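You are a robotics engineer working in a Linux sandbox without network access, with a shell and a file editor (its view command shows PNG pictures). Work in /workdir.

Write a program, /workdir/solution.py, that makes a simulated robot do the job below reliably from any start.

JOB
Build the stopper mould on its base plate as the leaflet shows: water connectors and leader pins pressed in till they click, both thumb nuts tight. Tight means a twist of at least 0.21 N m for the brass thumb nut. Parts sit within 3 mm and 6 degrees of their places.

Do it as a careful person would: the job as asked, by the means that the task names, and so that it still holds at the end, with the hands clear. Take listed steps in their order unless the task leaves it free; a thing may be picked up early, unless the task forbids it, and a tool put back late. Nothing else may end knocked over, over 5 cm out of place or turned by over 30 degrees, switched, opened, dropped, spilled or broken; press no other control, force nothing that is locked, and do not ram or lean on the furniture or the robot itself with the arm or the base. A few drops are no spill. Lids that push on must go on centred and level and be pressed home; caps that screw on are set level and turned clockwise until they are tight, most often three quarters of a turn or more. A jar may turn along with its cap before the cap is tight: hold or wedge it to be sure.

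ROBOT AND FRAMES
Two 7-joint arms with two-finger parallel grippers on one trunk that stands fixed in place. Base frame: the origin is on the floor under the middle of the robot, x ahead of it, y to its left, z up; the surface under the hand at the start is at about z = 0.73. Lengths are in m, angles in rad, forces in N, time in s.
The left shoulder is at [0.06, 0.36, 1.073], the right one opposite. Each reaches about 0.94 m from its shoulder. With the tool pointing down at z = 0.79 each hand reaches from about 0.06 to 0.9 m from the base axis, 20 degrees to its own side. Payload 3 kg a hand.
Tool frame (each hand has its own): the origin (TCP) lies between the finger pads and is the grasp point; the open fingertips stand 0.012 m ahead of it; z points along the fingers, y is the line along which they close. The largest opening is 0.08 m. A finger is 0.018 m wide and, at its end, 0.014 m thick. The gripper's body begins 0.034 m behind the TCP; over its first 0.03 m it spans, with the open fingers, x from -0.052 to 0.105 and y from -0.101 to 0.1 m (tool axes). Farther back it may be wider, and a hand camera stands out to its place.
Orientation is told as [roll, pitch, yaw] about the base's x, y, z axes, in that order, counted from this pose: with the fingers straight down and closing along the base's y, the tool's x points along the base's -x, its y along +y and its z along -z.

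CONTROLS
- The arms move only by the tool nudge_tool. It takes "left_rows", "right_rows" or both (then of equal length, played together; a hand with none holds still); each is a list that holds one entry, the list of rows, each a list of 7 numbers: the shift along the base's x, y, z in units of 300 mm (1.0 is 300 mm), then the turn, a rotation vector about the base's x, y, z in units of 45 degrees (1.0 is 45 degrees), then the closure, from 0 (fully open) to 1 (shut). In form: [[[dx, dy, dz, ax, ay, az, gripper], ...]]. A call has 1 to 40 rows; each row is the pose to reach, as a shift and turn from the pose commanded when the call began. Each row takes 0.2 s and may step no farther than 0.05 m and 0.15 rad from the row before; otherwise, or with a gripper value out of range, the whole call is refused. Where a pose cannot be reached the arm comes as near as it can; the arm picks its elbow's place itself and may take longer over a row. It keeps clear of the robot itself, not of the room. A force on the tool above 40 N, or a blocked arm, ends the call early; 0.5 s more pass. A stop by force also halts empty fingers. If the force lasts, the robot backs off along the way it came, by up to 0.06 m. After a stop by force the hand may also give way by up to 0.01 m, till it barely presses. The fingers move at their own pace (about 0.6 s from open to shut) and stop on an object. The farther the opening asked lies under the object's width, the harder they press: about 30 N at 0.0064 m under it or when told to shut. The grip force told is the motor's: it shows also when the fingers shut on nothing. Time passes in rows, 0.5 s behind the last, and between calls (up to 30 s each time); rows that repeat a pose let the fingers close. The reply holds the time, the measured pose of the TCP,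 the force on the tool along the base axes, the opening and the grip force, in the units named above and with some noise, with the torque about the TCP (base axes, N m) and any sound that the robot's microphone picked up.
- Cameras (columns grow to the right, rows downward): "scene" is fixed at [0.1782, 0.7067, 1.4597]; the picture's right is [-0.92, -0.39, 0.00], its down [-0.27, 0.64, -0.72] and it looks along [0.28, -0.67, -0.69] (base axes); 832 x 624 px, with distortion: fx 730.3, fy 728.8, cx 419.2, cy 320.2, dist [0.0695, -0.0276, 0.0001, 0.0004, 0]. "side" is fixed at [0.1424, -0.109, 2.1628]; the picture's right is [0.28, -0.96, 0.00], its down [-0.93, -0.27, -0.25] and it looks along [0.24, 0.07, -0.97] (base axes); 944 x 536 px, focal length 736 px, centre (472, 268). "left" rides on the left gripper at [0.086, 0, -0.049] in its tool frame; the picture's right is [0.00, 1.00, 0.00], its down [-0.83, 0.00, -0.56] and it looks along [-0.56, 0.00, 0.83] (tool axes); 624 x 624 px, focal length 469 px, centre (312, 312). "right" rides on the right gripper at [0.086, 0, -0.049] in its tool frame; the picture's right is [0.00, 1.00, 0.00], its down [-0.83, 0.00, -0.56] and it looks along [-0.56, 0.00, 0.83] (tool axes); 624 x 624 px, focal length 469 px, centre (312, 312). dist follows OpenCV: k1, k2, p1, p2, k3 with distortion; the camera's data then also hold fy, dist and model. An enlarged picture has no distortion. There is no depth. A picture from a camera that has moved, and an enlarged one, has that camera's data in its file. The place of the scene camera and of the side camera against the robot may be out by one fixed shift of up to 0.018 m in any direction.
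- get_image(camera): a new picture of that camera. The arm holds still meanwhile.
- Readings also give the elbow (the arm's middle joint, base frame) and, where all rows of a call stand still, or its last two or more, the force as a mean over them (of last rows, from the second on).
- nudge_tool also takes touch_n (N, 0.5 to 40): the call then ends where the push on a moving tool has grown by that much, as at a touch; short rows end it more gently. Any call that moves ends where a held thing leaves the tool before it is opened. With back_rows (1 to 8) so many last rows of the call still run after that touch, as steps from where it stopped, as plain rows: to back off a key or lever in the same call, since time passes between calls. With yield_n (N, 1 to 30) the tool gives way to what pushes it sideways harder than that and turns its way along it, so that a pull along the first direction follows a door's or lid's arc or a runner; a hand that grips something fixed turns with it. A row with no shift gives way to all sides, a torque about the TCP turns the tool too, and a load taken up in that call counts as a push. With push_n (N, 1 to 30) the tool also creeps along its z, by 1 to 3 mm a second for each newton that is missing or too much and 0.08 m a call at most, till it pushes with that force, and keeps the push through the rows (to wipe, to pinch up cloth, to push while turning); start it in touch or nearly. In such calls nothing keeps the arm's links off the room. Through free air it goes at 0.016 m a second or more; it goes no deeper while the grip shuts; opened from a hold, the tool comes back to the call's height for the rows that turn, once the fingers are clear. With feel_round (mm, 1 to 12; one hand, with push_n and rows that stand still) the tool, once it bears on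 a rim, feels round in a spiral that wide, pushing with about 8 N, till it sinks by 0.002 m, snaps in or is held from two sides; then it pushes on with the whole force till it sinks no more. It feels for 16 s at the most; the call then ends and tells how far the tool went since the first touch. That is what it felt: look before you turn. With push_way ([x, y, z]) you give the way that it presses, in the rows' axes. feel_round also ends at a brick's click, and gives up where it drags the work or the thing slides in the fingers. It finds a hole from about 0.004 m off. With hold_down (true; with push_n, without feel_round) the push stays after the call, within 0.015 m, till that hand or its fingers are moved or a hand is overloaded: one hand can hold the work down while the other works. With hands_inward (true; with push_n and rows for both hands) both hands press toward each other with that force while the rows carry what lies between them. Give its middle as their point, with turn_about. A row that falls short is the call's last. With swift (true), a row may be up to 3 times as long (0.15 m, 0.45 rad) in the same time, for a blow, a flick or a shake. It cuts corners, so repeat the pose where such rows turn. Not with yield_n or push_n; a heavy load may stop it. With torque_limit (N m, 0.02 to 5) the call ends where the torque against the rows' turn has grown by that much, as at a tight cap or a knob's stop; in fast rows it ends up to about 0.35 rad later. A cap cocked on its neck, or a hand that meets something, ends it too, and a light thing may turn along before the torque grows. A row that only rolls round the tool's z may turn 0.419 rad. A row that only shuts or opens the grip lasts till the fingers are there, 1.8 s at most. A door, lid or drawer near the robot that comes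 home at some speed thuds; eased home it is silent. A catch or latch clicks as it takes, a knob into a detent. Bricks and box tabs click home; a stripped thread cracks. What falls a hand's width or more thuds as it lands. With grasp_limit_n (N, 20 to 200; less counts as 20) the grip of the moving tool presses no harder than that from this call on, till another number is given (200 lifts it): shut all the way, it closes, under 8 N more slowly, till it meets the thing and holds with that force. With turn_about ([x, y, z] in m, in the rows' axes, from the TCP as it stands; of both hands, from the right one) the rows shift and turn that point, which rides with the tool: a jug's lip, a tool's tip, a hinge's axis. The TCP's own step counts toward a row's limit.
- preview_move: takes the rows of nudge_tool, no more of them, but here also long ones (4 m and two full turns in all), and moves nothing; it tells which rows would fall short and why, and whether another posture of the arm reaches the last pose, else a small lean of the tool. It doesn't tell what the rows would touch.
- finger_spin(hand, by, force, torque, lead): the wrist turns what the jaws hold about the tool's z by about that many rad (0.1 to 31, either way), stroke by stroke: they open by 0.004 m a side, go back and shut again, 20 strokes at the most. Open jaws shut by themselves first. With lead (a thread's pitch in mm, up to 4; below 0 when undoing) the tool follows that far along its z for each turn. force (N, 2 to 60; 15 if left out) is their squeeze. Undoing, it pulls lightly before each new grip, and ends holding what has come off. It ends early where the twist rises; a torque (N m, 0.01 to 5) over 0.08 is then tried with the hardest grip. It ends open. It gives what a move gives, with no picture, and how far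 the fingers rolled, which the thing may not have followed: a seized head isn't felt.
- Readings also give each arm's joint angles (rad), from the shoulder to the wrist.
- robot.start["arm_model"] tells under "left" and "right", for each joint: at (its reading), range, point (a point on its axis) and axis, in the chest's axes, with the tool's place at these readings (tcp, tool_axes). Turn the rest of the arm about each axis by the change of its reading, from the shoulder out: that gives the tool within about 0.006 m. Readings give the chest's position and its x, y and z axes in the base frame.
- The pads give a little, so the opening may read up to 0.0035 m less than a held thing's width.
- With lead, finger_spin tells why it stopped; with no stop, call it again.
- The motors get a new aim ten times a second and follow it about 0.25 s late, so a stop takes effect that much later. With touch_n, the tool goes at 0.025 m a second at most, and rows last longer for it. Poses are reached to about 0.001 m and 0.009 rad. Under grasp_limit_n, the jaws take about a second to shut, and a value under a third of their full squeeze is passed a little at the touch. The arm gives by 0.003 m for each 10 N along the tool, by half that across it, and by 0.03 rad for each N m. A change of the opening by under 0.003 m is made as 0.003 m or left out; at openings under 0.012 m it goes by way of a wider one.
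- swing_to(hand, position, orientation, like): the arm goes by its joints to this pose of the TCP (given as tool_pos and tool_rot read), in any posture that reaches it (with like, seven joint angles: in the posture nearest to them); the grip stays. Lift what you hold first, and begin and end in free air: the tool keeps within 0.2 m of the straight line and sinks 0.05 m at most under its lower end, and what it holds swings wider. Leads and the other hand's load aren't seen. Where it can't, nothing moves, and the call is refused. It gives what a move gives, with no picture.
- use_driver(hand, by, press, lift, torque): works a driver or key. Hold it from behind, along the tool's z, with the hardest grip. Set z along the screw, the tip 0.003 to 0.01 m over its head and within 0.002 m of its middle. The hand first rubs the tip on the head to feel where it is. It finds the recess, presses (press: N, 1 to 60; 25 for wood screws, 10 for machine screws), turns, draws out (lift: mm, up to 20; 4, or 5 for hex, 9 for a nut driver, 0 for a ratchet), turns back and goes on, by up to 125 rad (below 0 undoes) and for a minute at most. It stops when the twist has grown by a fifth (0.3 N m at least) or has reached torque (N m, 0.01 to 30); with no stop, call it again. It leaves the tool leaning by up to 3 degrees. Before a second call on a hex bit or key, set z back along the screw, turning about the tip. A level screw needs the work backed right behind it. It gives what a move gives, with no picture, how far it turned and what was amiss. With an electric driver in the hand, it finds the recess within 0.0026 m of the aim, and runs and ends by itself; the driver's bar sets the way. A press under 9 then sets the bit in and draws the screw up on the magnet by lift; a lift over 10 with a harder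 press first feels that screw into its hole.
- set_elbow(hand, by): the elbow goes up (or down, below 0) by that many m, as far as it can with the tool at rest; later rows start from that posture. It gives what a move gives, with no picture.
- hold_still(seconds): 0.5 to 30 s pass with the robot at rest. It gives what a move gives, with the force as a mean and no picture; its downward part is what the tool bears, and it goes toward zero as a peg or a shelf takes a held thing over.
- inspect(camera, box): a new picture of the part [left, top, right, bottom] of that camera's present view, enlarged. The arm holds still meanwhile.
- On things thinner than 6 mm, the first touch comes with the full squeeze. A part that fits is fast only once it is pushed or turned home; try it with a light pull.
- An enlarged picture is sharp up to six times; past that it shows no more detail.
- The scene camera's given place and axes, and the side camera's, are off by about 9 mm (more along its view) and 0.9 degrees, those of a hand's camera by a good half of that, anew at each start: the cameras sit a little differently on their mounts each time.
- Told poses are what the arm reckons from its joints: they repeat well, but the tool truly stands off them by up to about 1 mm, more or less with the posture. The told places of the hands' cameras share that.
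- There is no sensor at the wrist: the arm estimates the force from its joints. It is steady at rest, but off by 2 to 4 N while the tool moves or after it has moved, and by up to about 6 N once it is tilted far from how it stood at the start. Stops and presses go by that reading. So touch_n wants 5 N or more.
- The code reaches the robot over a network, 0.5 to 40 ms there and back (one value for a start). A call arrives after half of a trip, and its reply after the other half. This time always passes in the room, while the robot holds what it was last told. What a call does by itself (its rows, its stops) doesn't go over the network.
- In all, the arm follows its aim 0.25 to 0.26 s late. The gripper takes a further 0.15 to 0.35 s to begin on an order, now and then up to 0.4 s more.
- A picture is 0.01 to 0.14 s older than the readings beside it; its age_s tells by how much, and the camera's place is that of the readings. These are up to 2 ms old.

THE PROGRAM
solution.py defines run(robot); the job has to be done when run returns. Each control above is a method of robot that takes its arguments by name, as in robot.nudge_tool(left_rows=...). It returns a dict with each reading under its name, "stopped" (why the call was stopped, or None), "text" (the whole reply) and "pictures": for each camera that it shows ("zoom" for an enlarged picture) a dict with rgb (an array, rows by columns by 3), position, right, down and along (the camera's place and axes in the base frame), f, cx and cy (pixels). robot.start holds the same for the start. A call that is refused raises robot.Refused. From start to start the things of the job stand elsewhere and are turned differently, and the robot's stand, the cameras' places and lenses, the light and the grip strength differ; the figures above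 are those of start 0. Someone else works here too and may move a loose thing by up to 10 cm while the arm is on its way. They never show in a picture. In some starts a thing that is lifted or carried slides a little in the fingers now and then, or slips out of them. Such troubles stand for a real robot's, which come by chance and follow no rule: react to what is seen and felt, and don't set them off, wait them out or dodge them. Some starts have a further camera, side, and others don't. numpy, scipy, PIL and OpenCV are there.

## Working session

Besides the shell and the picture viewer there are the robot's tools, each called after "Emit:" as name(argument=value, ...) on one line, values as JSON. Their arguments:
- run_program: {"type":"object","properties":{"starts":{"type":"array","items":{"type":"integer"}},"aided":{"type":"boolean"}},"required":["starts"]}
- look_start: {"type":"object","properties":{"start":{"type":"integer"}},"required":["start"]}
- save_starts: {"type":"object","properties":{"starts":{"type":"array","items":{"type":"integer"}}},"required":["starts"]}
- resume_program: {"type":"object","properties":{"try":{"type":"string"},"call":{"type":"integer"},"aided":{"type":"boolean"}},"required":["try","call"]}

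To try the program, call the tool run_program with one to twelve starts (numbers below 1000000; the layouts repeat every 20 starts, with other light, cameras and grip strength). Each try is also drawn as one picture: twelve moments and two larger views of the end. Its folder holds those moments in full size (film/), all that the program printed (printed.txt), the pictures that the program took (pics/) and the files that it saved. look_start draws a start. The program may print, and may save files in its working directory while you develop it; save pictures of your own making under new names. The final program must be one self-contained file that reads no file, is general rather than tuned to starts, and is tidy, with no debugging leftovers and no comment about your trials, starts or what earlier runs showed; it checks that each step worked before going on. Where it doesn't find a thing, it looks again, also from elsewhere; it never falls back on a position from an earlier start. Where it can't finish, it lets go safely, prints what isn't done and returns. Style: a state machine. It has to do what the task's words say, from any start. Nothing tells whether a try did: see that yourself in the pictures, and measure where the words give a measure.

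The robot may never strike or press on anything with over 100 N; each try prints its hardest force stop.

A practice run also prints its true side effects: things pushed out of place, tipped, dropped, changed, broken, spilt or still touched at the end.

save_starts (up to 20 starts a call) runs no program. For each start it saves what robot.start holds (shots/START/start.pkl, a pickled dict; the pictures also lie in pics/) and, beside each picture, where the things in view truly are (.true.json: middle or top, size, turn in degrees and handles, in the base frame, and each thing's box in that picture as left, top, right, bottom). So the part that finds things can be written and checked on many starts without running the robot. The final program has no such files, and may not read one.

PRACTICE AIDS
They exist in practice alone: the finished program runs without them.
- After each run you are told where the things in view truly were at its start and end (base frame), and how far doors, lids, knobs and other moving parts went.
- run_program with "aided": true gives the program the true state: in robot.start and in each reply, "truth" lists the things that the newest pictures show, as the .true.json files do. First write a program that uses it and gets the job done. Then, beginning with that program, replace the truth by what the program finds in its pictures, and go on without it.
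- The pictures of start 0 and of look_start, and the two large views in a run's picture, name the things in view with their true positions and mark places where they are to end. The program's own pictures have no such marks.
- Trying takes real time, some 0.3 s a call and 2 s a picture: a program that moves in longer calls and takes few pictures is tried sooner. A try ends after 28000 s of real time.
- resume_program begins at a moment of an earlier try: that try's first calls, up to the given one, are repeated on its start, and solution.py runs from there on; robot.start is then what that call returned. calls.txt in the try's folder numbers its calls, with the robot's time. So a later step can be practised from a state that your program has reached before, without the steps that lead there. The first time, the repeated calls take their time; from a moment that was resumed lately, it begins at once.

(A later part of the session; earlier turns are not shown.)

```bash
cd /workdir && ls -la . src runs && cat src/a_geom.py src/kin.py
```

```text
.:
total 132
drwxr-xr-x  8 agent agent  4096 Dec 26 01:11 .
drwxr-xr-x 22 root  root   4096 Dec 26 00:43 ..
-rw-r--r--  1 agent agent   569 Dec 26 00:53 an1.py
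-rw-r--r--  1 agent agent   296 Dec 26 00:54 cal.npy
-rw-r--r--  1 agent agent  2149 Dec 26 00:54 cal1.py
-rw-r--r--  1 agent agent   440 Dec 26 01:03 cal2.npy
-rw-r--r--  1 agent agent  2123 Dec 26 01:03 cal2.py
-rw-r--r--  1 agent agent  1369 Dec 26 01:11 dev.py
-rw-r--r--  1 agent agent   420 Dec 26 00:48 dump.py
-rw-r--r--  1 agent agent 19046 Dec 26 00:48 dump.txt
-rw-r--r--  1 agent agent   536 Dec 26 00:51 ex1.py
-rw-r--r--  1 agent agent  1810 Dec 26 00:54 ex2.py
-rw-r--r--  1 agent agent  2164 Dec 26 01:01 ex3.py
-rw-r--r--  1 agent agent  1881 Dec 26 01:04 ex4.py
-rw-r--r--  1 agent agent   601 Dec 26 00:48 mont.py
drwxr-xr-x  2 agent agent  4096 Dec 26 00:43 pics
-rw-r--r--  1 agent agent  1358 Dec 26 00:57 rect.py
drwxr-xr-x 12 agent agent  4096 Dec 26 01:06 runs
drwxr-xr-x 22 agent agent  4096 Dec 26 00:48 shots
-rw-r--r--  1 agent agent 10087 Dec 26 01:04 solution.py
drwxr-xr-x  2 agent agent  4096 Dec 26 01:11 src
drwxr-xr-x  3 agent agent  4096 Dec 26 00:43 start0
-rw-r--r--  1 agent agent   703 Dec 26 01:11 t.py
drwxr-xr-x  2 agent agent  4096 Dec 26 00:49 v
-rw-r--r--  1 agent agent  2020 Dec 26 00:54 vlib.py
-rw-r--r--  1 agent agent  2856 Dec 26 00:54 xlib.py

runs:
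total 48
drwxr-xr-x 12 agent agent 4096 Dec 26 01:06 .
drwxr-xr-x  8 agent agent 4096 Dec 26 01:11 ..
drwxr-xr-x  4 agent agent 4096 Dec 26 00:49 002_start0
drwxr-xr-x  4 agent agent 4096 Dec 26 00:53 003_start0
drwxr-xr-x  4 agent agent 4096 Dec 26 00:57 004_start0
drwxr-xr-x  4 agent agent 4096 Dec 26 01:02 005_start0
drwxr-xr-x  4 agent agent 4096 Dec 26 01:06 006_start0
drwxr-xr-x  4 agent agent 4096 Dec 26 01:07 006_start1
drwxr-xr-x  4 agent agent 4096 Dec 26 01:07 006_start15
drwxr-xr-x  4 agent agent 4096 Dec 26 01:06 006_start17
drwxr-xr-x  4 agent agent 4096 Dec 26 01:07 006_start2
drwxr-xr-x  4 agent agent 4096 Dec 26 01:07 006_start5

src:
total 40
drwxr-xr-x 2 agent agent  4096 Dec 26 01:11 .
drwxr-xr-x 8 agent agent  4096 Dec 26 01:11 ..
-rw-r--r-- 1 agent agent  1885 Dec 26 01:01 a_geom.py
-rw-r--r-- 1 agent agent 10705 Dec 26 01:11 b_shapes.py
-rw-r--r-- 1 agent agent 11902 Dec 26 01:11 c_vision.py
-rw-r--r-- 1 agent agent  3464 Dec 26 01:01 kin.py
"""Builds the stopper mould on its base plate, following the leaflet.

Lengths are in metres unless a name or comment says mm; poses are 4 x 4 matrices.
"""
import itertools
from dataclasses import dataclass, field

import cv2
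import numpy as np
from scipy.optimize import least_squares
from scipy.spatial.transform import Rotation

MM = 0.001
DEG = np.pi / 180
X, Y, Z = np.eye(3)


# ---------------------------------------------------------------- geometry

def rotation(vector):
    return cv2.Rodrigues(np.asarray(vector, float))[0]


def rotation_vector(matrix):
    return Rotation.from_matrix(matrix).as_rotvec()


def pose(turn=None, place=(0, 0, 0)):
    result = np.eye(4)
    if turn is not None:
        result[:3, :3] = turn
    result[:3, 3] = place
    return result


def shift(x=0.0, y=0.0, z=0.0):
    return pose(None, (x, y, z))


def spin(axis, angle):
    return pose(rotation(axis * angle))


def inverse(frame):
    return pose(frame[:3, :3].T, -frame[:3, :3].T @ frame[:3, 3])


def carry(frame, points):
    return np.asarray(points) @ frame[:3, :3].T + frame[:3, 3]


def unit(vectors):
    return vectors / (np.linalg.norm(vectors, axis=-1, keepdims=True) + 1e-12)


def heading(frame, axis=0):
    return np.arctan2(frame[1, axis], frame[0, axis])


def gap(a, b):
    """Distance and angle between two poses."""
    return (np.linalg.norm(a[:3, 3] - b[:3, 3]),
            np.linalg.norm(rotation_vector(a[:3, :3] @ b[:3, :3].T)))


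def align(a, b):
    """The smallest rotation that takes direction a to direction b."""
    axis = np.cross(a, b)
    return rotation(unit(axis) * np.arctan2(np.linalg.norm(axis), np.dot(a, b)))


DOWNWARD = pose(np.diag([-1.0, 1.0, -1.0]))


def tool_down(place, yaw=0.0, lean=0.0):
    """The tool pointing down; a positive lean raises its camera."""
    return shift(*place) @ spin(Z, yaw) @ spin(Y, lean) @ DOWNWARD


class Kinematics:
    """One arm's joints, from the model that the robot tells."""

    EASY = np.array([0.3, 0.2, 0.0, 2.0, 0.0, 1.2, -0.8])
    STIFFNESS = np.array([0.25, 0.1, 1.0, 0.1, 0.3, 0.15, 0.05])
    MARGIN = 0.08

    def __init__(self, model, chest):
        self.zero = np.array(model["at"])
        self.low, self.high = np.array(model["range"]).T
        self.points = np.array(model["point"]) + chest
        self.axes = unit(np.array(model["axis"]))
        turn = Rotation.from_matrix(np.array(model["tool_axes"]).T).as_matrix()
        self.tool = pose(turn, np.array(model["tcp"]) + chest)

    def forward(self, joints):
        """The tool's pose, and each joint's point and axis."""
        turn, place = np.eye(3), np.zeros(3)
        points, axes = np.zeros((7, 3)), np.zeros((7, 3))
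        for i, angle in enumerate(joints - self.zero):
            points[i], axes[i] = turn @ self.points[i] + place, turn @ self.axes[i]
            turn = turn @ rotation(self.axes[i] * angle)
            place = points[i] - turn @ self.points[i]
        return pose(turn, place) @ self.tool, points, axes

    def follow(self, goal, joints, relax=0.0):
        """Joint angles near the given ones that reach the goal, or None."""
        low, high = self.low + self.MARGIN, self.high - self.MARGIN
        joints = np.clip(joints, low, high)
        for step in range(40):
            tool, points, axes = self.forward(joints)
            error = np.r_[goal[:3, 3] - tool[:3, 3],
                          0.3 * cv2.Rodrigues(goal[:3, :3] @ tool[:3, :3].T)[0][:, 0]]
            pull = relax * self.STIFFNESS * (self.EASY - joints) * (step < 20)
            if np.linalg.norm(error) < 3e-4 and not pull.any():
                return joints
            jacobian = np.vstack([np.cross(axes, tool[:3, 3] - points).T, 0.3 * axes.T])
            free = np.ones(7)
            for _ in range(2):
                active = jacobian * free
                change = pull * free + active.T @ np.linalg.solve(
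                    active @ active.T + 2e-4 * np.eye(6), error - active @ pull)
                free = free * ((joints + change > low) & (joints + change < high))
                if free.all():
                    break
            joints = np.clip(joints + change * min(1, 0.5 / (np.abs(change).max() + 1e-9)), low, high)
        return None

    def strain(self, joints):
        """How far a posture is from an easy one, and how near the joints' ends."""
        room = np.minimum(joints - self.low, self.high - joints)
        return (self.STIFFNESS @ (joints - self.EASY) ** 2
                + 8 * np.sum(np.maximum(0.4 - room, 0) ** 2) + 3 * max(0.9 - joints[3], 0))

    def solve(self, goal):
        """The easiest posture that reaches the goal, or None."""
        offset = goal[:2, 3] - self.points[0, :2]
        swing = np.arctan2(offset[1], offset[0]) * self.axes[0, 2]
        found = []
        for forearm in (0.0,) if goal[2, 2] < -0.9 else (0.0, 1.2, -1.2):
            seed = np.array([swing, 0.3, 0.0, 2.0, forearm, 1.2, -0.8])
            tool, _, axes = self.forward(seed)
            rest = tool[:3, :3].T @ align(goal[:3, 2], tool[:3, 2]) @ goal[:3, 0]
            seed[6] += np.arctan2(rest[1], rest[0]) * np.sign(axes[6] @ tool[:3, 2])
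            joints = self.follow(goal, seed, relax=0.5)
            if joints is not None:
                found.append(joints)
        return min(found, key=self.strain, default=None)
```

```bash
cd /workdir && cat src/b_shapes.py src/c_vision.py dev.py
```

```text
# ---------------------------------------------------------------- shapes

def circle(centre, radius, spacing):
    """Points and tangents of a level circle."""
    count = max(12, int(2 * np.pi * radius / spacing))
    angles = np.arange(count) * 2 * np.pi / count
    outward = np.c_[np.cos(angles), np.sin(angles), np.zeros(count)]
    return np.hstack([centre + radius * outward, np.cross(Z, outward)])


def line(a, b, spacing):
    """Points and tangents of a straight edge."""
    a, b = np.asarray(a, float), np.asarray(b, float)
    count = max(1, int(np.linalg.norm(b - a) / spacing))
    along = (np.arange(count)[:, None] + 0.5) / count
    return np.hstack([a + (b - a) * along, np.tile(unit(b - a), (count, 1))])


class Turned:
    """A body of revolution about z. The profile lists (height, radius) in mm."""

    SPACING = 1.2 * MM

    def __init__(self, profile, bore=0.0, reversible=False):
        self.profile = np.array(profile, float) * MM
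        self.bore, self.reversible = bore * MM, reversible
        self.height, radius = self.profile.max(axis=0)
        self.half = np.array([radius, radius, self.height / 2])
        self.walls = np.array([[*a, *b] for a, b in itertools.pairwise(self.profile) if b[0] > a[0]])
        steps = [point for i, point in enumerate(self.profile) if i in (0, len(profile) - 1)
                 or point[0] in (self.profile[i - 1, 0], self.profile[i + 1, 0])]
        self.rims = np.vstack([circle(Z * h, r, self.SPACING) for h, r in steps])
        self.mouths = [circle(Z * h, self.bore, self.SPACING) for h in (0, self.height)]

    def radius_at(self, height):
        return np.interp(height, *self.profile.T, left=0, right=0)

    def edges(self, eye):
        """The edges that show from a point, as rows of point and tangent."""
        distance = np.hypot(*eye[:2]) + 1e-9
        toward = np.array([*eye[:2] / distance, 0])
        across = np.cross(Z, toward)
        found = [self.rims]
        for h0, r0, h1, r1 in self.walls:
            cosine = (r0 + (r1 - r0) / (h1 - h0) * (eye[2] - h0)) / distance
            for side in (1, -1) if abs(cosine) < 0.9 else ():
                outward = cosine * toward + side * np.sqrt(1 - cosine ** 2) * across
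                found.append(line(Z * h0 + r0 * outward, Z * h1 + r1 * outward, self.SPACING))
        if self.bore and not 0 < eye[2] < self.height:
            found.append(self.mouths[int(eye[2] > 0)])
        found = np.vstack(found)
        mouth = np.hypot(found[:, 0], found[:, 1]) < self.bore + 1e-6
        return found[mouth | ~self.hides(found[:, :3], eye)]

    def hides(self, points, eye):
        """Which points lie behind the body, seen from the eye."""
        ray = (eye - points)[:, None]
        start = points[:, None]
        h0, r0, h1, r1 = self.walls.T
        ends = (np.stack([h0 + 0.2 * MM, h1 - 0.2 * MM])[:, None] - start[..., 2]) / (ray[..., 2] + 1e-12)
        first, last = np.maximum(ends.min(0), 0), np.minimum(ends.max(0), 1)
        nearest = -np.sum(start[..., :2] * ray[..., :2], -1) / (np.sum(ray[..., :2] ** 2, -1) + 1e-12)
        at = start + ray * np.clip(nearest, first, last)[..., None]
        radius = r0 + (r1 - r0) * (at[..., 2] - h0) / (h1 - h0)
        return np.any((first < last) & (np.hypot(at[..., 0], at[..., 1]) < radius - 0.25 * MM), axis=1)

    def skin(self, eye, low, high):
        """Points of the surface between two heights that face the eye."""
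        heights, angles = np.meshgrid(np.linspace(low, high, 7)[1:-1], np.arange(12) * np.pi / 6)
        outward = np.c_[np.cos(angles.ravel()), np.sin(angles.ravel()), np.zeros(angles.size)]
        points = outward * self.radius_at(heights.ravel())[:, None] + Z * heights.ravel()[:, None]
        found = [points[np.sum(unit(eye - points) * outward, axis=1) > 0.3]]
        for end, facing in ((0, eye[2] < 0), (-1, eye[2] > self.height)):
            h, r = self.profile[end]
            if facing and low <= h <= high:
                found.append(circle(Z * h, (r + self.bore) / 2, 2 * MM)[:, :3])
        found = np.vstack(found)
        return found[~self.hides(found, eye)]

    def attitudes(self):
        """The ways in which it can rest on a level surface."""
        result = {"upright": pose()}
        if not self.reversible:
            result["inverted"] = shift(z=self.height) @ spin(X, np.pi)
        h, r = self.profile.T
        ahead, behind = h > self.height / 2, h < self.height / 2
        slopes = [(r[i] - r[behind]) / (h[i] - h[behind]) for i in np.flatnonzero(ahead)]
        slope = max(s.min() for s in slopes)
        lying = spin(Y, np.pi / 2 - np.arctan(slope)) @ shift(z=-self.height / 2)
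        result["lying"] = shift(z=-carry(lying, np.c_[r, 0 * r, h])[:, 2].min()) @ lying
        return result


class Block:
    """A box standing on z = 0 with holes along x, given as (x, radius of the rim) in mm."""

    SPACING = 2.5 * MM

    def __init__(self, size, holes=(), blind=(), floors=()):
        self.half = np.array(size) * MM / 2
        self.height, self.reversible = 2 * self.half[2], not blind and not floors
        self.holes = [(s * x * MM, r * MM) for x, r in (*holes, *blind) for s in ((1, -1) if x else (1,))]
        through = [(s * x * MM, r * MM) for x, r in (*holes, *floors) for s in ((1, -1) if x else (1,))]
        self.mouths = [np.vstack([np.zeros((0, 6))] + [circle([x, 0, z], r, 2 * MM) for x, r in found])
                       for z, found in ((0, through), (self.height, self.holes))]
        self.sides = []
        for along, a, b in ((0, 1, 2), (1, 0, 2), (2, 0, 1)):
            for sa, sb in itertools.product((1, -1), repeat=2):
                na, nb = np.eye(3)[a] * sa, np.eye(3)[b] * sb
                middle = (na + nb + Z) * self.half
                reach = np.eye(3)[along] * self.half
                self.sides.append((middle, na, nb, line(middle - reach, middle + reach, self.SPACING)))

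    def edges(self, eye):
        found = [edge for middle, na, nb, edge in self.sides
                 if max(unit(eye - middle) @ na, unit(eye - middle) @ nb) > 0.08]
        if not 0 < eye[2] < self.height:
            found.append(self.mouths[int(eye[2] > 0)])
        return np.vstack([np.zeros((0, 6))] + found)

    def hides(self, points, eye):
        half = self.half - 0.3 * MM
        ends = (np.stack([-half, half])[:, None] + Z * self.half - points) / (eye - points + 1e-12)
        return np.maximum(ends.min(0).max(1), 0) < np.minimum(ends.max(0).min(1), 1)

    def skin(self, eye, low, high):
        grid = np.array(list(itertools.product(np.linspace(-0.85, 0.85, 8), (-0.7, 0.7))))
        found = []
        for axis, sign in itertools.product(range(3), (1, -1)):
            points = (np.insert(grid, axis, sign, axis=1) + Z) * self.half
            if unit(eye - points.mean(axis=0))[axis] * sign > 0.4:
                found.append(points)
        return np.vstack([np.zeros((0, 3))] + found)

    def attitudes(self):
        result = {"upright": pose()}
        if not self.reversible:
            result["inverted"] = shift(z=self.height) @ spin(X, np.pi)
        if self.half[2] > 0.4 * self.half.max():
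            result["lying"] = shift(z=self.half[0]) @ spin(Y, np.pi / 2) @ shift(z=-self.half[2])
            result["sideways"] = shift(z=self.half[1]) @ spin(X, np.pi / 2) @ shift(z=-self.half[2])
        return result


class BasePlate:
    """The base plate with its posts. The origin is on its face, midway between the posts;
    x runs along them toward the IN port, y toward the ports."""

    PORTS = np.array([[34, 58, 0], [-34, 58, 0]]) * MM
    SLAB = (Block((244, 122, 16)), shift(0, 17 * MM, -16 * MM))
    POSTS = [(shape, shift(x=side * x * MM)) for side in (1, -1) for x, shape in (
        (86, Turned([(0, 5), (101, 5), (102, 4)])), (50, Turned([(0, 6), (48.5, 6), (50, 4.5)])))]

    def edges(self, eye):
        found = [circle(port, 13 * MM, 1.5 * MM) for port in self.PORTS]
        for shape, frame in (self.SLAB, *self.POSTS):
            edges = shape.edges(eye - frame[:3, 3]) + [*frame[:3, 3], 0, 0, 0]
            found.append(edges[edges[:, 2] > -1e-6] if isinstance(shape, Block) else edges[::2])
        return np.vstack(found)


@dataclass(frozen=True, eq=False)
class Kind:
    """A kind of thing. Its paint lists (colour, lowest height, highest height in mm)."""

    name: str
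    shape: object
    paint: tuple
    count: int = 1
    rests: str = "upright"


CONNECTOR = Turned([(0, 4.4), (0.7, 5), (12, 5), (12, 9), (28, 9), (28, 4.5), (32.8, 4.5), (33.8, 3.5),
                    (35, 3.5), (36, 4.5), (40.5, 4.5), (41, 4)])
BLUE_CONNECTOR, RED_CONNECTOR = (
    Kind(f"{colour} connector", CONNECTOR, ((colour, 12, 28), ("brass", 1, 12), ("brass", 28, 40)), 1, "lying")
    for colour in ("blue", "red"))
EJECTOR_PLATE = Kind("black ejector plate", Block((128, 56, 14), [(50, 7.6)], [(0, 8.3), (26, 8.3)]),
                     (("black", 0, 14),))
EJECTOR_PIN = Kind("ejector pin", Turned([(0, 7), (6, 7), (6, 4), (87, 4), (88, 3)]), (("steel", 12, 88),), 3)
RETAINER_PLATE = Kind("red retainer plate", Block((128, 56, 10), [(0, 5.9), (26, 5.9), (50, 7.6)]),
                      (("red", 0, 10),))
SPRING = Kind("return spring", Turned([(0, 12.5), (2.5, 12.5), (2.5, 11.3), (22, 11.3), (22, 12.5), (24.5, 12.5)],
                                      6.5, True), (("yellow", 0, 24.5),), 2)
RISER = Kind("riser block", Block((40, 56, 50), [(0, 7)]), (("green", 0, 50),), 2)
CORE_PLATE = Kind("silver core plate", Block((212, 56, 18), [(86, 6.8)], [(0, 11.9), (26, 11.9), (50, 7.2)],
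                                             [(0, 5.7), (26, 5.7)]), (("steel", 0, 18),))
LEADER_PIN = Kind("leader pin", Turned([(0, 4.8), (1.2, 6), (13, 6), (13, 8), (21.3, 8), (22.7, 6), (37, 6),
                                        (41, 4)]), (("black", 0, 41),), 2, "lying")
CORE = Kind("copper core", Turned([(0, 11), (6, 11), (6, 8.6), (32.5, 7.7), (34, 6.3)], 4.3), (("copper", 0, 34),), 3)
CLAMP_PLATE = Kind("blue clamp plate", Block((212, 56, 10), [(0, 10.1), (26, 10.1), (50, 9.7), (86, 6.8)]),
                   (("blue", 0, 10),))
NUT = Kind("thumb nut", Turned([(0, 9), (12, 9), (12, 13.8), (27, 13.8), (28, 13)], 5.6), (("brass", 0, 28),), 2)
PIN_RACK = Kind("pin rack", Block((124, 34, 16), blind=[(0, 8.3), (45, 8.3)]), (("cream", 0, 16),))
LONG_RACK = Kind("long rack", Block((178, 34, 16), blind=[(24, 6.6), (72, 6.6)]), (("cream", 0, 16),))


@dataclass(eq=False)
class Thing:
    """One thing on the bench, and how well the pictures bore it out."""

    kind: Kind
    frame: np.ndarray
    score: float = 0.0

    @property
    def middle(self):
        return carry(self.frame, Z * self.kind.shape.half)


# ---------------------------------------------------------------- vision

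LUMA_CHROMA = np.array([[0.3, 0.5, 0.2], [0.7, -0.7, 0.0], [0.4, 0.4, -0.8]], np.float32)
HUES = {"red": (2, 14), "copper": (20, 13), "brass": (43, 13), "yellow": (50, 12),
        "green": (135, 30), "blue": (216, 24)}


def sample(image, pixels, mode=cv2.INTER_LINEAR):
    pixels = np.atleast_3d(pixels).astype(np.float32)
    return cv2.remap(image, pixels[..., 0], pixels[..., 1], mode)


def structure(image, blur):
    """The structure tensor (xx, xy, yy) of a picture's colour gradient."""
    image = cv2.GaussianBlur(image @ LUMA_CHROMA.T, (0, 0), blur)
    dx, dy = cv2.Scharr(image, -1, 1, 0) / 32, cv2.Scharr(image, -1, 0, 1) / 32
    return np.dstack([(dx * dx).sum(2), (dx * dy).sum(2), (dy * dy).sum(2)])


class View:
    """One picture of a hand's camera. 'screens' are the (shape, pose) that stand in its way."""

    def __init__(self, picture, mount, white, screens=()):
        axes = np.c_[picture["right"], picture["down"], picture["along"]]
        self.told = pose(Rotation.from_matrix(axes).as_matrix(), picture["position"])
        self.camera = self.told @ mount
        self.focal = picture["f"]
        self.centre = np.array([picture["cx"], picture["cy"]]) - 0.5
        self.image = picture["rgb"].astype(np.float32) / white.astype(np.float32)
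        self.size = np.array(self.image.shape[1::-1])
        self.level = np.median(self.image)
        self.tensor = structure(self.image, 0.7)
        self.faint = max(2.5, 3 * np.sqrt(np.median(self.tensor[..., 0] + self.tensor[..., 2])))
        self.screens = list(screens)

    @property
    def eye(self):
        return self.camera[:3, 3]

    def project(self, points):
        local = (points - self.eye) @ self.camera[:3, :3]
        return self.centre + self.focal * local[..., :2] / np.maximum(local[..., 2:], 0.01)

    def on_level(self, pixels, height):
        rays = np.insert((pixels - self.centre) / self.focal, 2, 1, axis=-1) @ self.camera[:3, :3].T
        return self.eye + rays * (height - self.eye[2]) / np.minimum(rays[..., 2:], -0.05)

    def shows(self, points, others=()):
        """Which points lie in the picture with nothing in front of them."""
        pixels = self.project(points)
        shown = np.all((pixels > 5) & (pixels < self.size - 6), axis=1)
        for shape, frame in (*self.screens, *others):
            if shown.any():
                local = inverse(frame)
                shown[shown] = ~shape.hides(carry(local, points[shown]), carry(local, self.eye))
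        return shown

    def edges_of(self, shape, frame, others=()):
        """A shape's edge points in this view, with their pixels and normals."""
        edges = shape.edges(carry(inverse(frame), self.eye))
        points = carry(frame, edges[:, :3])
        shown = self.shows(points, others)
        points, tangents = points[shown], edges[shown, 3:] @ frame[:3, :3].T
        pixels = self.project(points)
        along = unit(self.project(points + 1e-4 * tangents) - pixels)
        return points, pixels, np.c_[along[:, 1], -along[:, 0]]

    def edge_strength(self, pixels, normals, offsets):
        """How clearly (0 to 1) an edge of the right direction shows at offsets along each normal."""
        tensor = sample(self.tensor, pixels[:, None] + normals[:, None] * offsets[:, None], cv2.INTER_CUBIC)
        nx, ny = normals.T[:, :, None]
        across = tensor[..., 0] * nx ** 2 + 2 * tensor[..., 1] * nx * ny + tensor[..., 2] * ny ** 2
        strength = np.sqrt(np.maximum(4 * across - 3 * (tensor[..., 0] + tensor[..., 2]), 0))
        return strength / (strength + self.faint)

    def scale(self, point):
        """Pixels for each metre at a point."""
        return self.focal / max((point - self.eye) @ self.camera[:3, 2], 0.02)


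class EdgeSearch:
    """The edges that a view shows near a shape's expected ones."""

    def __init__(self, view, shape, frame, reach, others=()):
        self.view = view
        self.points, self.pixels, self.normals = view.edges_of(shape, frame, others)
        self.scale = view.scale(frame[:3, 3])
        self.reach = max(reach * self.scale, 2.0)
        offsets = np.arange(-np.ceil(self.reach) - 1, np.ceil(self.reach) + 1.1, 0.5 if self.reach < 12 else 1)
        if not len(self.points):
            self.peaks = self.places = np.zeros((0, 1))
            return
        strength = view.edge_strength(self.pixels, self.normals, offsets)
        before, at, after = strength[:, :-2], strength[:, 1:-1], strength[:, 2:]
        self.peaks = np.where((at >= before) & (at > after) & (at > 0.35), at, 0)
        self.places = offsets[1:-1] + (offsets[1] - offsets[0]) * np.clip(
            0.5 * (before - after) / np.minimum(before - 2 * at + after, -1e-6), -1, 1)

    def match(self, expected, width):
        """For each point the offset of the likeliest edge, and its weight."""
        weights = self.peaks ** 2 * np.exp(-0.5 * ((self.places - expected[:, None]) / width) ** 2)
        best = np.arange(len(weights)), weights.argmax(axis=1)
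        return self.places[best], weights[best]

    def slopes(self, origin):
        """How each point's offset changes as the shape shifts and turns about an origin."""
        turn = self.view.camera[:3, :3]
        depth = (self.points - self.view.eye) @ turn[:, 2]
        forward = -np.sum((self.pixels - self.view.centre) * self.normals, axis=1)
        by_shift = np.c_[self.normals * self.view.focal, forward] / depth[:, None] @ turn.T
        return np.hstack([by_shift, np.cross(self.points - origin, by_shift)])


def freedoms(shifts=(), turns=()):
    """Ways in which a pose may be off, from (direction, how much) pairs."""
    return np.array([[*np.multiply(*s), 0, 0, 0] for s in shifts] + [[0, 0, 0, *np.multiply(*t)] for t in turns]).T


def fit(shape, frame, views, ways, reach, others=(), pivot=None):
    """Moves a shape, in the given ways, till its edges lie on those of the views."""
    pivot = frame[:3, 3] if pivot is None else pivot
    amounts = np.zeros(ways.shape[1])

    def moved():
        twist = ways @ amounts
        return pose(rotation(twist[3:]), pivot + twist[:3]) @ shift(*-pivot) @ frame

    for span in (reach, reach / 2, reach / 4):
        searches = [EdgeSearch(view, shape, moved(), span, others) for view in views]
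        searches = [(s, s.slopes(pivot) @ ways) for s in searches if len(s.points) > 5]
        start = amounts.copy()
        for narrowing in (0.7, 0.5, 0.35, 0.25, 0.2):
            normal, gradient = np.eye(len(amounts)), -amounts
            for search, slopes in searches:
                expected = slopes @ (amounts - start)
                width = max(search.reach * narrowing, 1.0)
                found, weights = search.match(expected, width)
                weighted = slopes.T * weights / (4 * width ** 2)
                normal = normal + weighted @ slopes
                gradient = gradient + weighted @ (found - expected)
            amounts = amounts + np.linalg.solve(normal, gradient)
    return moved()


def support(shape, frame, views, tolerance, others=()):
    """The share of a shape's edges that the views bear out, and how many points say so."""
    weights = [np.zeros(0)]
    for view in views:
        search = EdgeSearch(view, shape, frame, 2 * tolerance, others)
        if len(search.points):
            weights.append(search.match(np.zeros(len(search.points)), max(tolerance * search.scale, 0.8))[1])
    weights = np.concatenate(weights)
    return np.minimum(weights / 0.5, 1).sum() / (len(weights) + 5), len(weights)


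def colour_match(colour, rgb, level):
    """How well (0 to 1) white-balanced pixels suit a named colour."""
    hue, saturation, value = np.moveaxis(cv2.cvtColor(np.atleast_3d(rgb), cv2.COLOR_RGB2HSV), -1, 0)
    chroma = saturation * value / level
    if colour == "black":
        return np.clip((0.95 - value / level) / 0.25, 0, 1) * (chroma < 0.2)
    if colour == "steel":
        return np.clip((value / level - 0.4) / 0.3, 0, 1) * (saturation < 0.2)
    if colour == "cream":
        return (value > level) * (saturation < 0.4) * 1.0
    middle, spread = HUES[colour]
    off = np.abs((hue - middle + 180) % 360 - 180) / spread
    return np.clip(2 - 1.3 * off, 0, 1) * np.clip((saturation - 0.15) / 0.15, 0, 1) * np.clip(chroma / 0.15, 0, 1)


def paint_match(kind, frame, views, others=()):
    """How well the worst of a thing's colours shows where it should."""
    shares = []
    for colour, low, high in kind.paint:
        matches = []
        for view in views:
            points = carry(frame, kind.shape.skin(carry(inverse(frame), view.eye), low * MM, high * MM))
            points = points[view.shows(points, others)]
            if len(points):
                matches.append(colour_match(colour, sample(view.image, view.project(points)[None]), view.level)[0])
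        if matches:
            shares.append(np.concatenate(matches).mean())
    return min(shares, default=0.0)


def find_ports(view, height):
    """The base plate's pose from its blue and red rings, or None."""
    rings = []
    for colour in ("blue", "red"):
        mask = colour_match(colour, cv2.GaussianBlur(view.image, (0, 0), 0.8), view.level) > 0.4
        found = []
        for contour in cv2.findContours(mask.astype(np.uint8), cv2.RETR_EXTERNAL, cv2.CHAIN_APPROX_NONE)[0]:
            points = view.on_level(contour[:, 0].astype(float), height)
            radii = np.linalg.norm(points - points.mean(axis=0), axis=1)
            if 10 * MM < radii.mean() < 16 * MM and radii.std() < 1.5 * MM:
                found.append(points.mean(axis=0))
        rings.append(found)
    blue_port, red_port = BasePlate.PORTS
    for blue, red in itertools.product(*rings):
        if abs(np.linalg.norm(blue - red) - np.linalg.norm(blue_port - red_port)) < 6 * MM:
            turn = rotation(Z * np.arctan2(*(blue - red)[1::-1]))
            return pose(turn, (blue + red) / 2) @ shift(*-(blue_port + red_port) / 2)
    return None


def calibrate(views, base):
    """Finds the base plate's pose and how each camera sits on its mount.

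    'views' holds for each hand its pictures of the plate. Returns the pose and the mounts."""
    shape = BasePlate()
    spread = np.array([0.02, 0.02, 0.01, 0.05] + [0.005, 0.005, 0.005, 0.01, 0.01, 0.01] * len(views))

    def apply(values):
        mounts = {}
        for side, six in zip(views, values[4:].reshape(-1, 6)):
            mounts[side] = pose(rotation(six[3:]), six[:3])
            for view in views[side]:
                view.camera = view.told @ mounts[side]
        return shift(*values[:3]) @ base @ spin(Z, values[3]), mounts

    def misfit(values):
        frame = apply(values)[0]
        return np.concatenate([weights * np.sum((view.project(carry(frame, points)) - pixels) * normals, axis=1)
                               for view, points, pixels, normals, weights in marks] + [values / spread])

    marks = []
    for view in itertools.chain(*views.values()):
        rough = find_ports(view, base[2, 3])
        rough = base if rough is None or gap(rough, base)[0] > 0.04 else rough
        anyhow = freedoms([(axis, 0.01) for axis in (X, Y, Z)], [(axis, 0.03) for axis in (X, Y, Z)])
        frame = fit(shape, fit(shape, rough, [view], anyhow, 8 * MM), [view], anyhow, 3 * MM)
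        if support(shape, frame, [view], 0.5 * MM)[0] > 0.45:
            search = EdgeSearch(view, shape, frame, MM)
            offsets, weights = search.match(np.zeros(len(search.points)), 1.0)
            marks.append((view, carry(inverse(frame), search.points),
                          search.pixels + search.normals * offsets[:, None], search.normals, weights / 8))
    if any(sum(mark[0] in own for mark in marks) < 4 for own in views.values()):
        return None
    return apply(least_squares(misfit, np.zeros(len(spread)), x_scale=spread).x)

import glob,pickle,time,sys
for f in ('a_geom','kin','b_shapes','c_vision','d_find'):
    try: src=open(f'/workdir/src/{f}.py').read()
    except FileNotFoundError: continue
    exec(compile(src,f,'exec'))
np.set_printoptions(precision=2,suppress=True,linewidth=170)
CAMERA=pose(rotation(Y*-34.26*DEG)@rotation(Z*90*DEG),(0.0859,0,-0.0485))
FINGERS=[(Block((30,34,50)),shift(0,s*0.052,-0.033)) for s in (1,-1)]
def white_of(pics):
    w=np.median(np.vstack([p['rgb'][:450:4,::4].reshape(-1,3)/(p['rgb'][:450:4,::4].reshape(-1,3).mean(1,keepdims=True)+1) for p in pics]),0); return w/w.mean()
def load(s):
    D=pickle.load(open(sorted(glob.glob(f'/workdir/runs/00[67]_start{s}/log.pkl')+glob.glob(f'/workdir/runs/008_start{s}/log.pkl'))[0],'rb'))
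    W={h:white_of([c for c in D['views'] if c['hand']==h]) for h in ('left','right')}
    L=[]
    for c in D['views']:
        v=View(c,pose(),W[c['hand']]); v.hand=c['hand']; v.tag=c['tag']; t=v.told@inverse(CAMERA); v.screens=[(a,t@b) for a,b in FINGERS]; L.append(v)
    return L,D['truth']
def draw(v,items,scale=1):
    im=cv2.resize(np.clip(v.image[...,::-1],0,255).astype(np.uint8),None,fx=scale,fy=scale,interpolation=cv2.INTER_CUBIC)
    for shape,frame in items:
        for p in v.edges_of(shape,frame)[1]: cv2.circle(im,tuple(int(x*16) for x in (p+.5)*scale-.5),12,(255,0,255),-1,cv2.LINE_AA,4)
    return im
```

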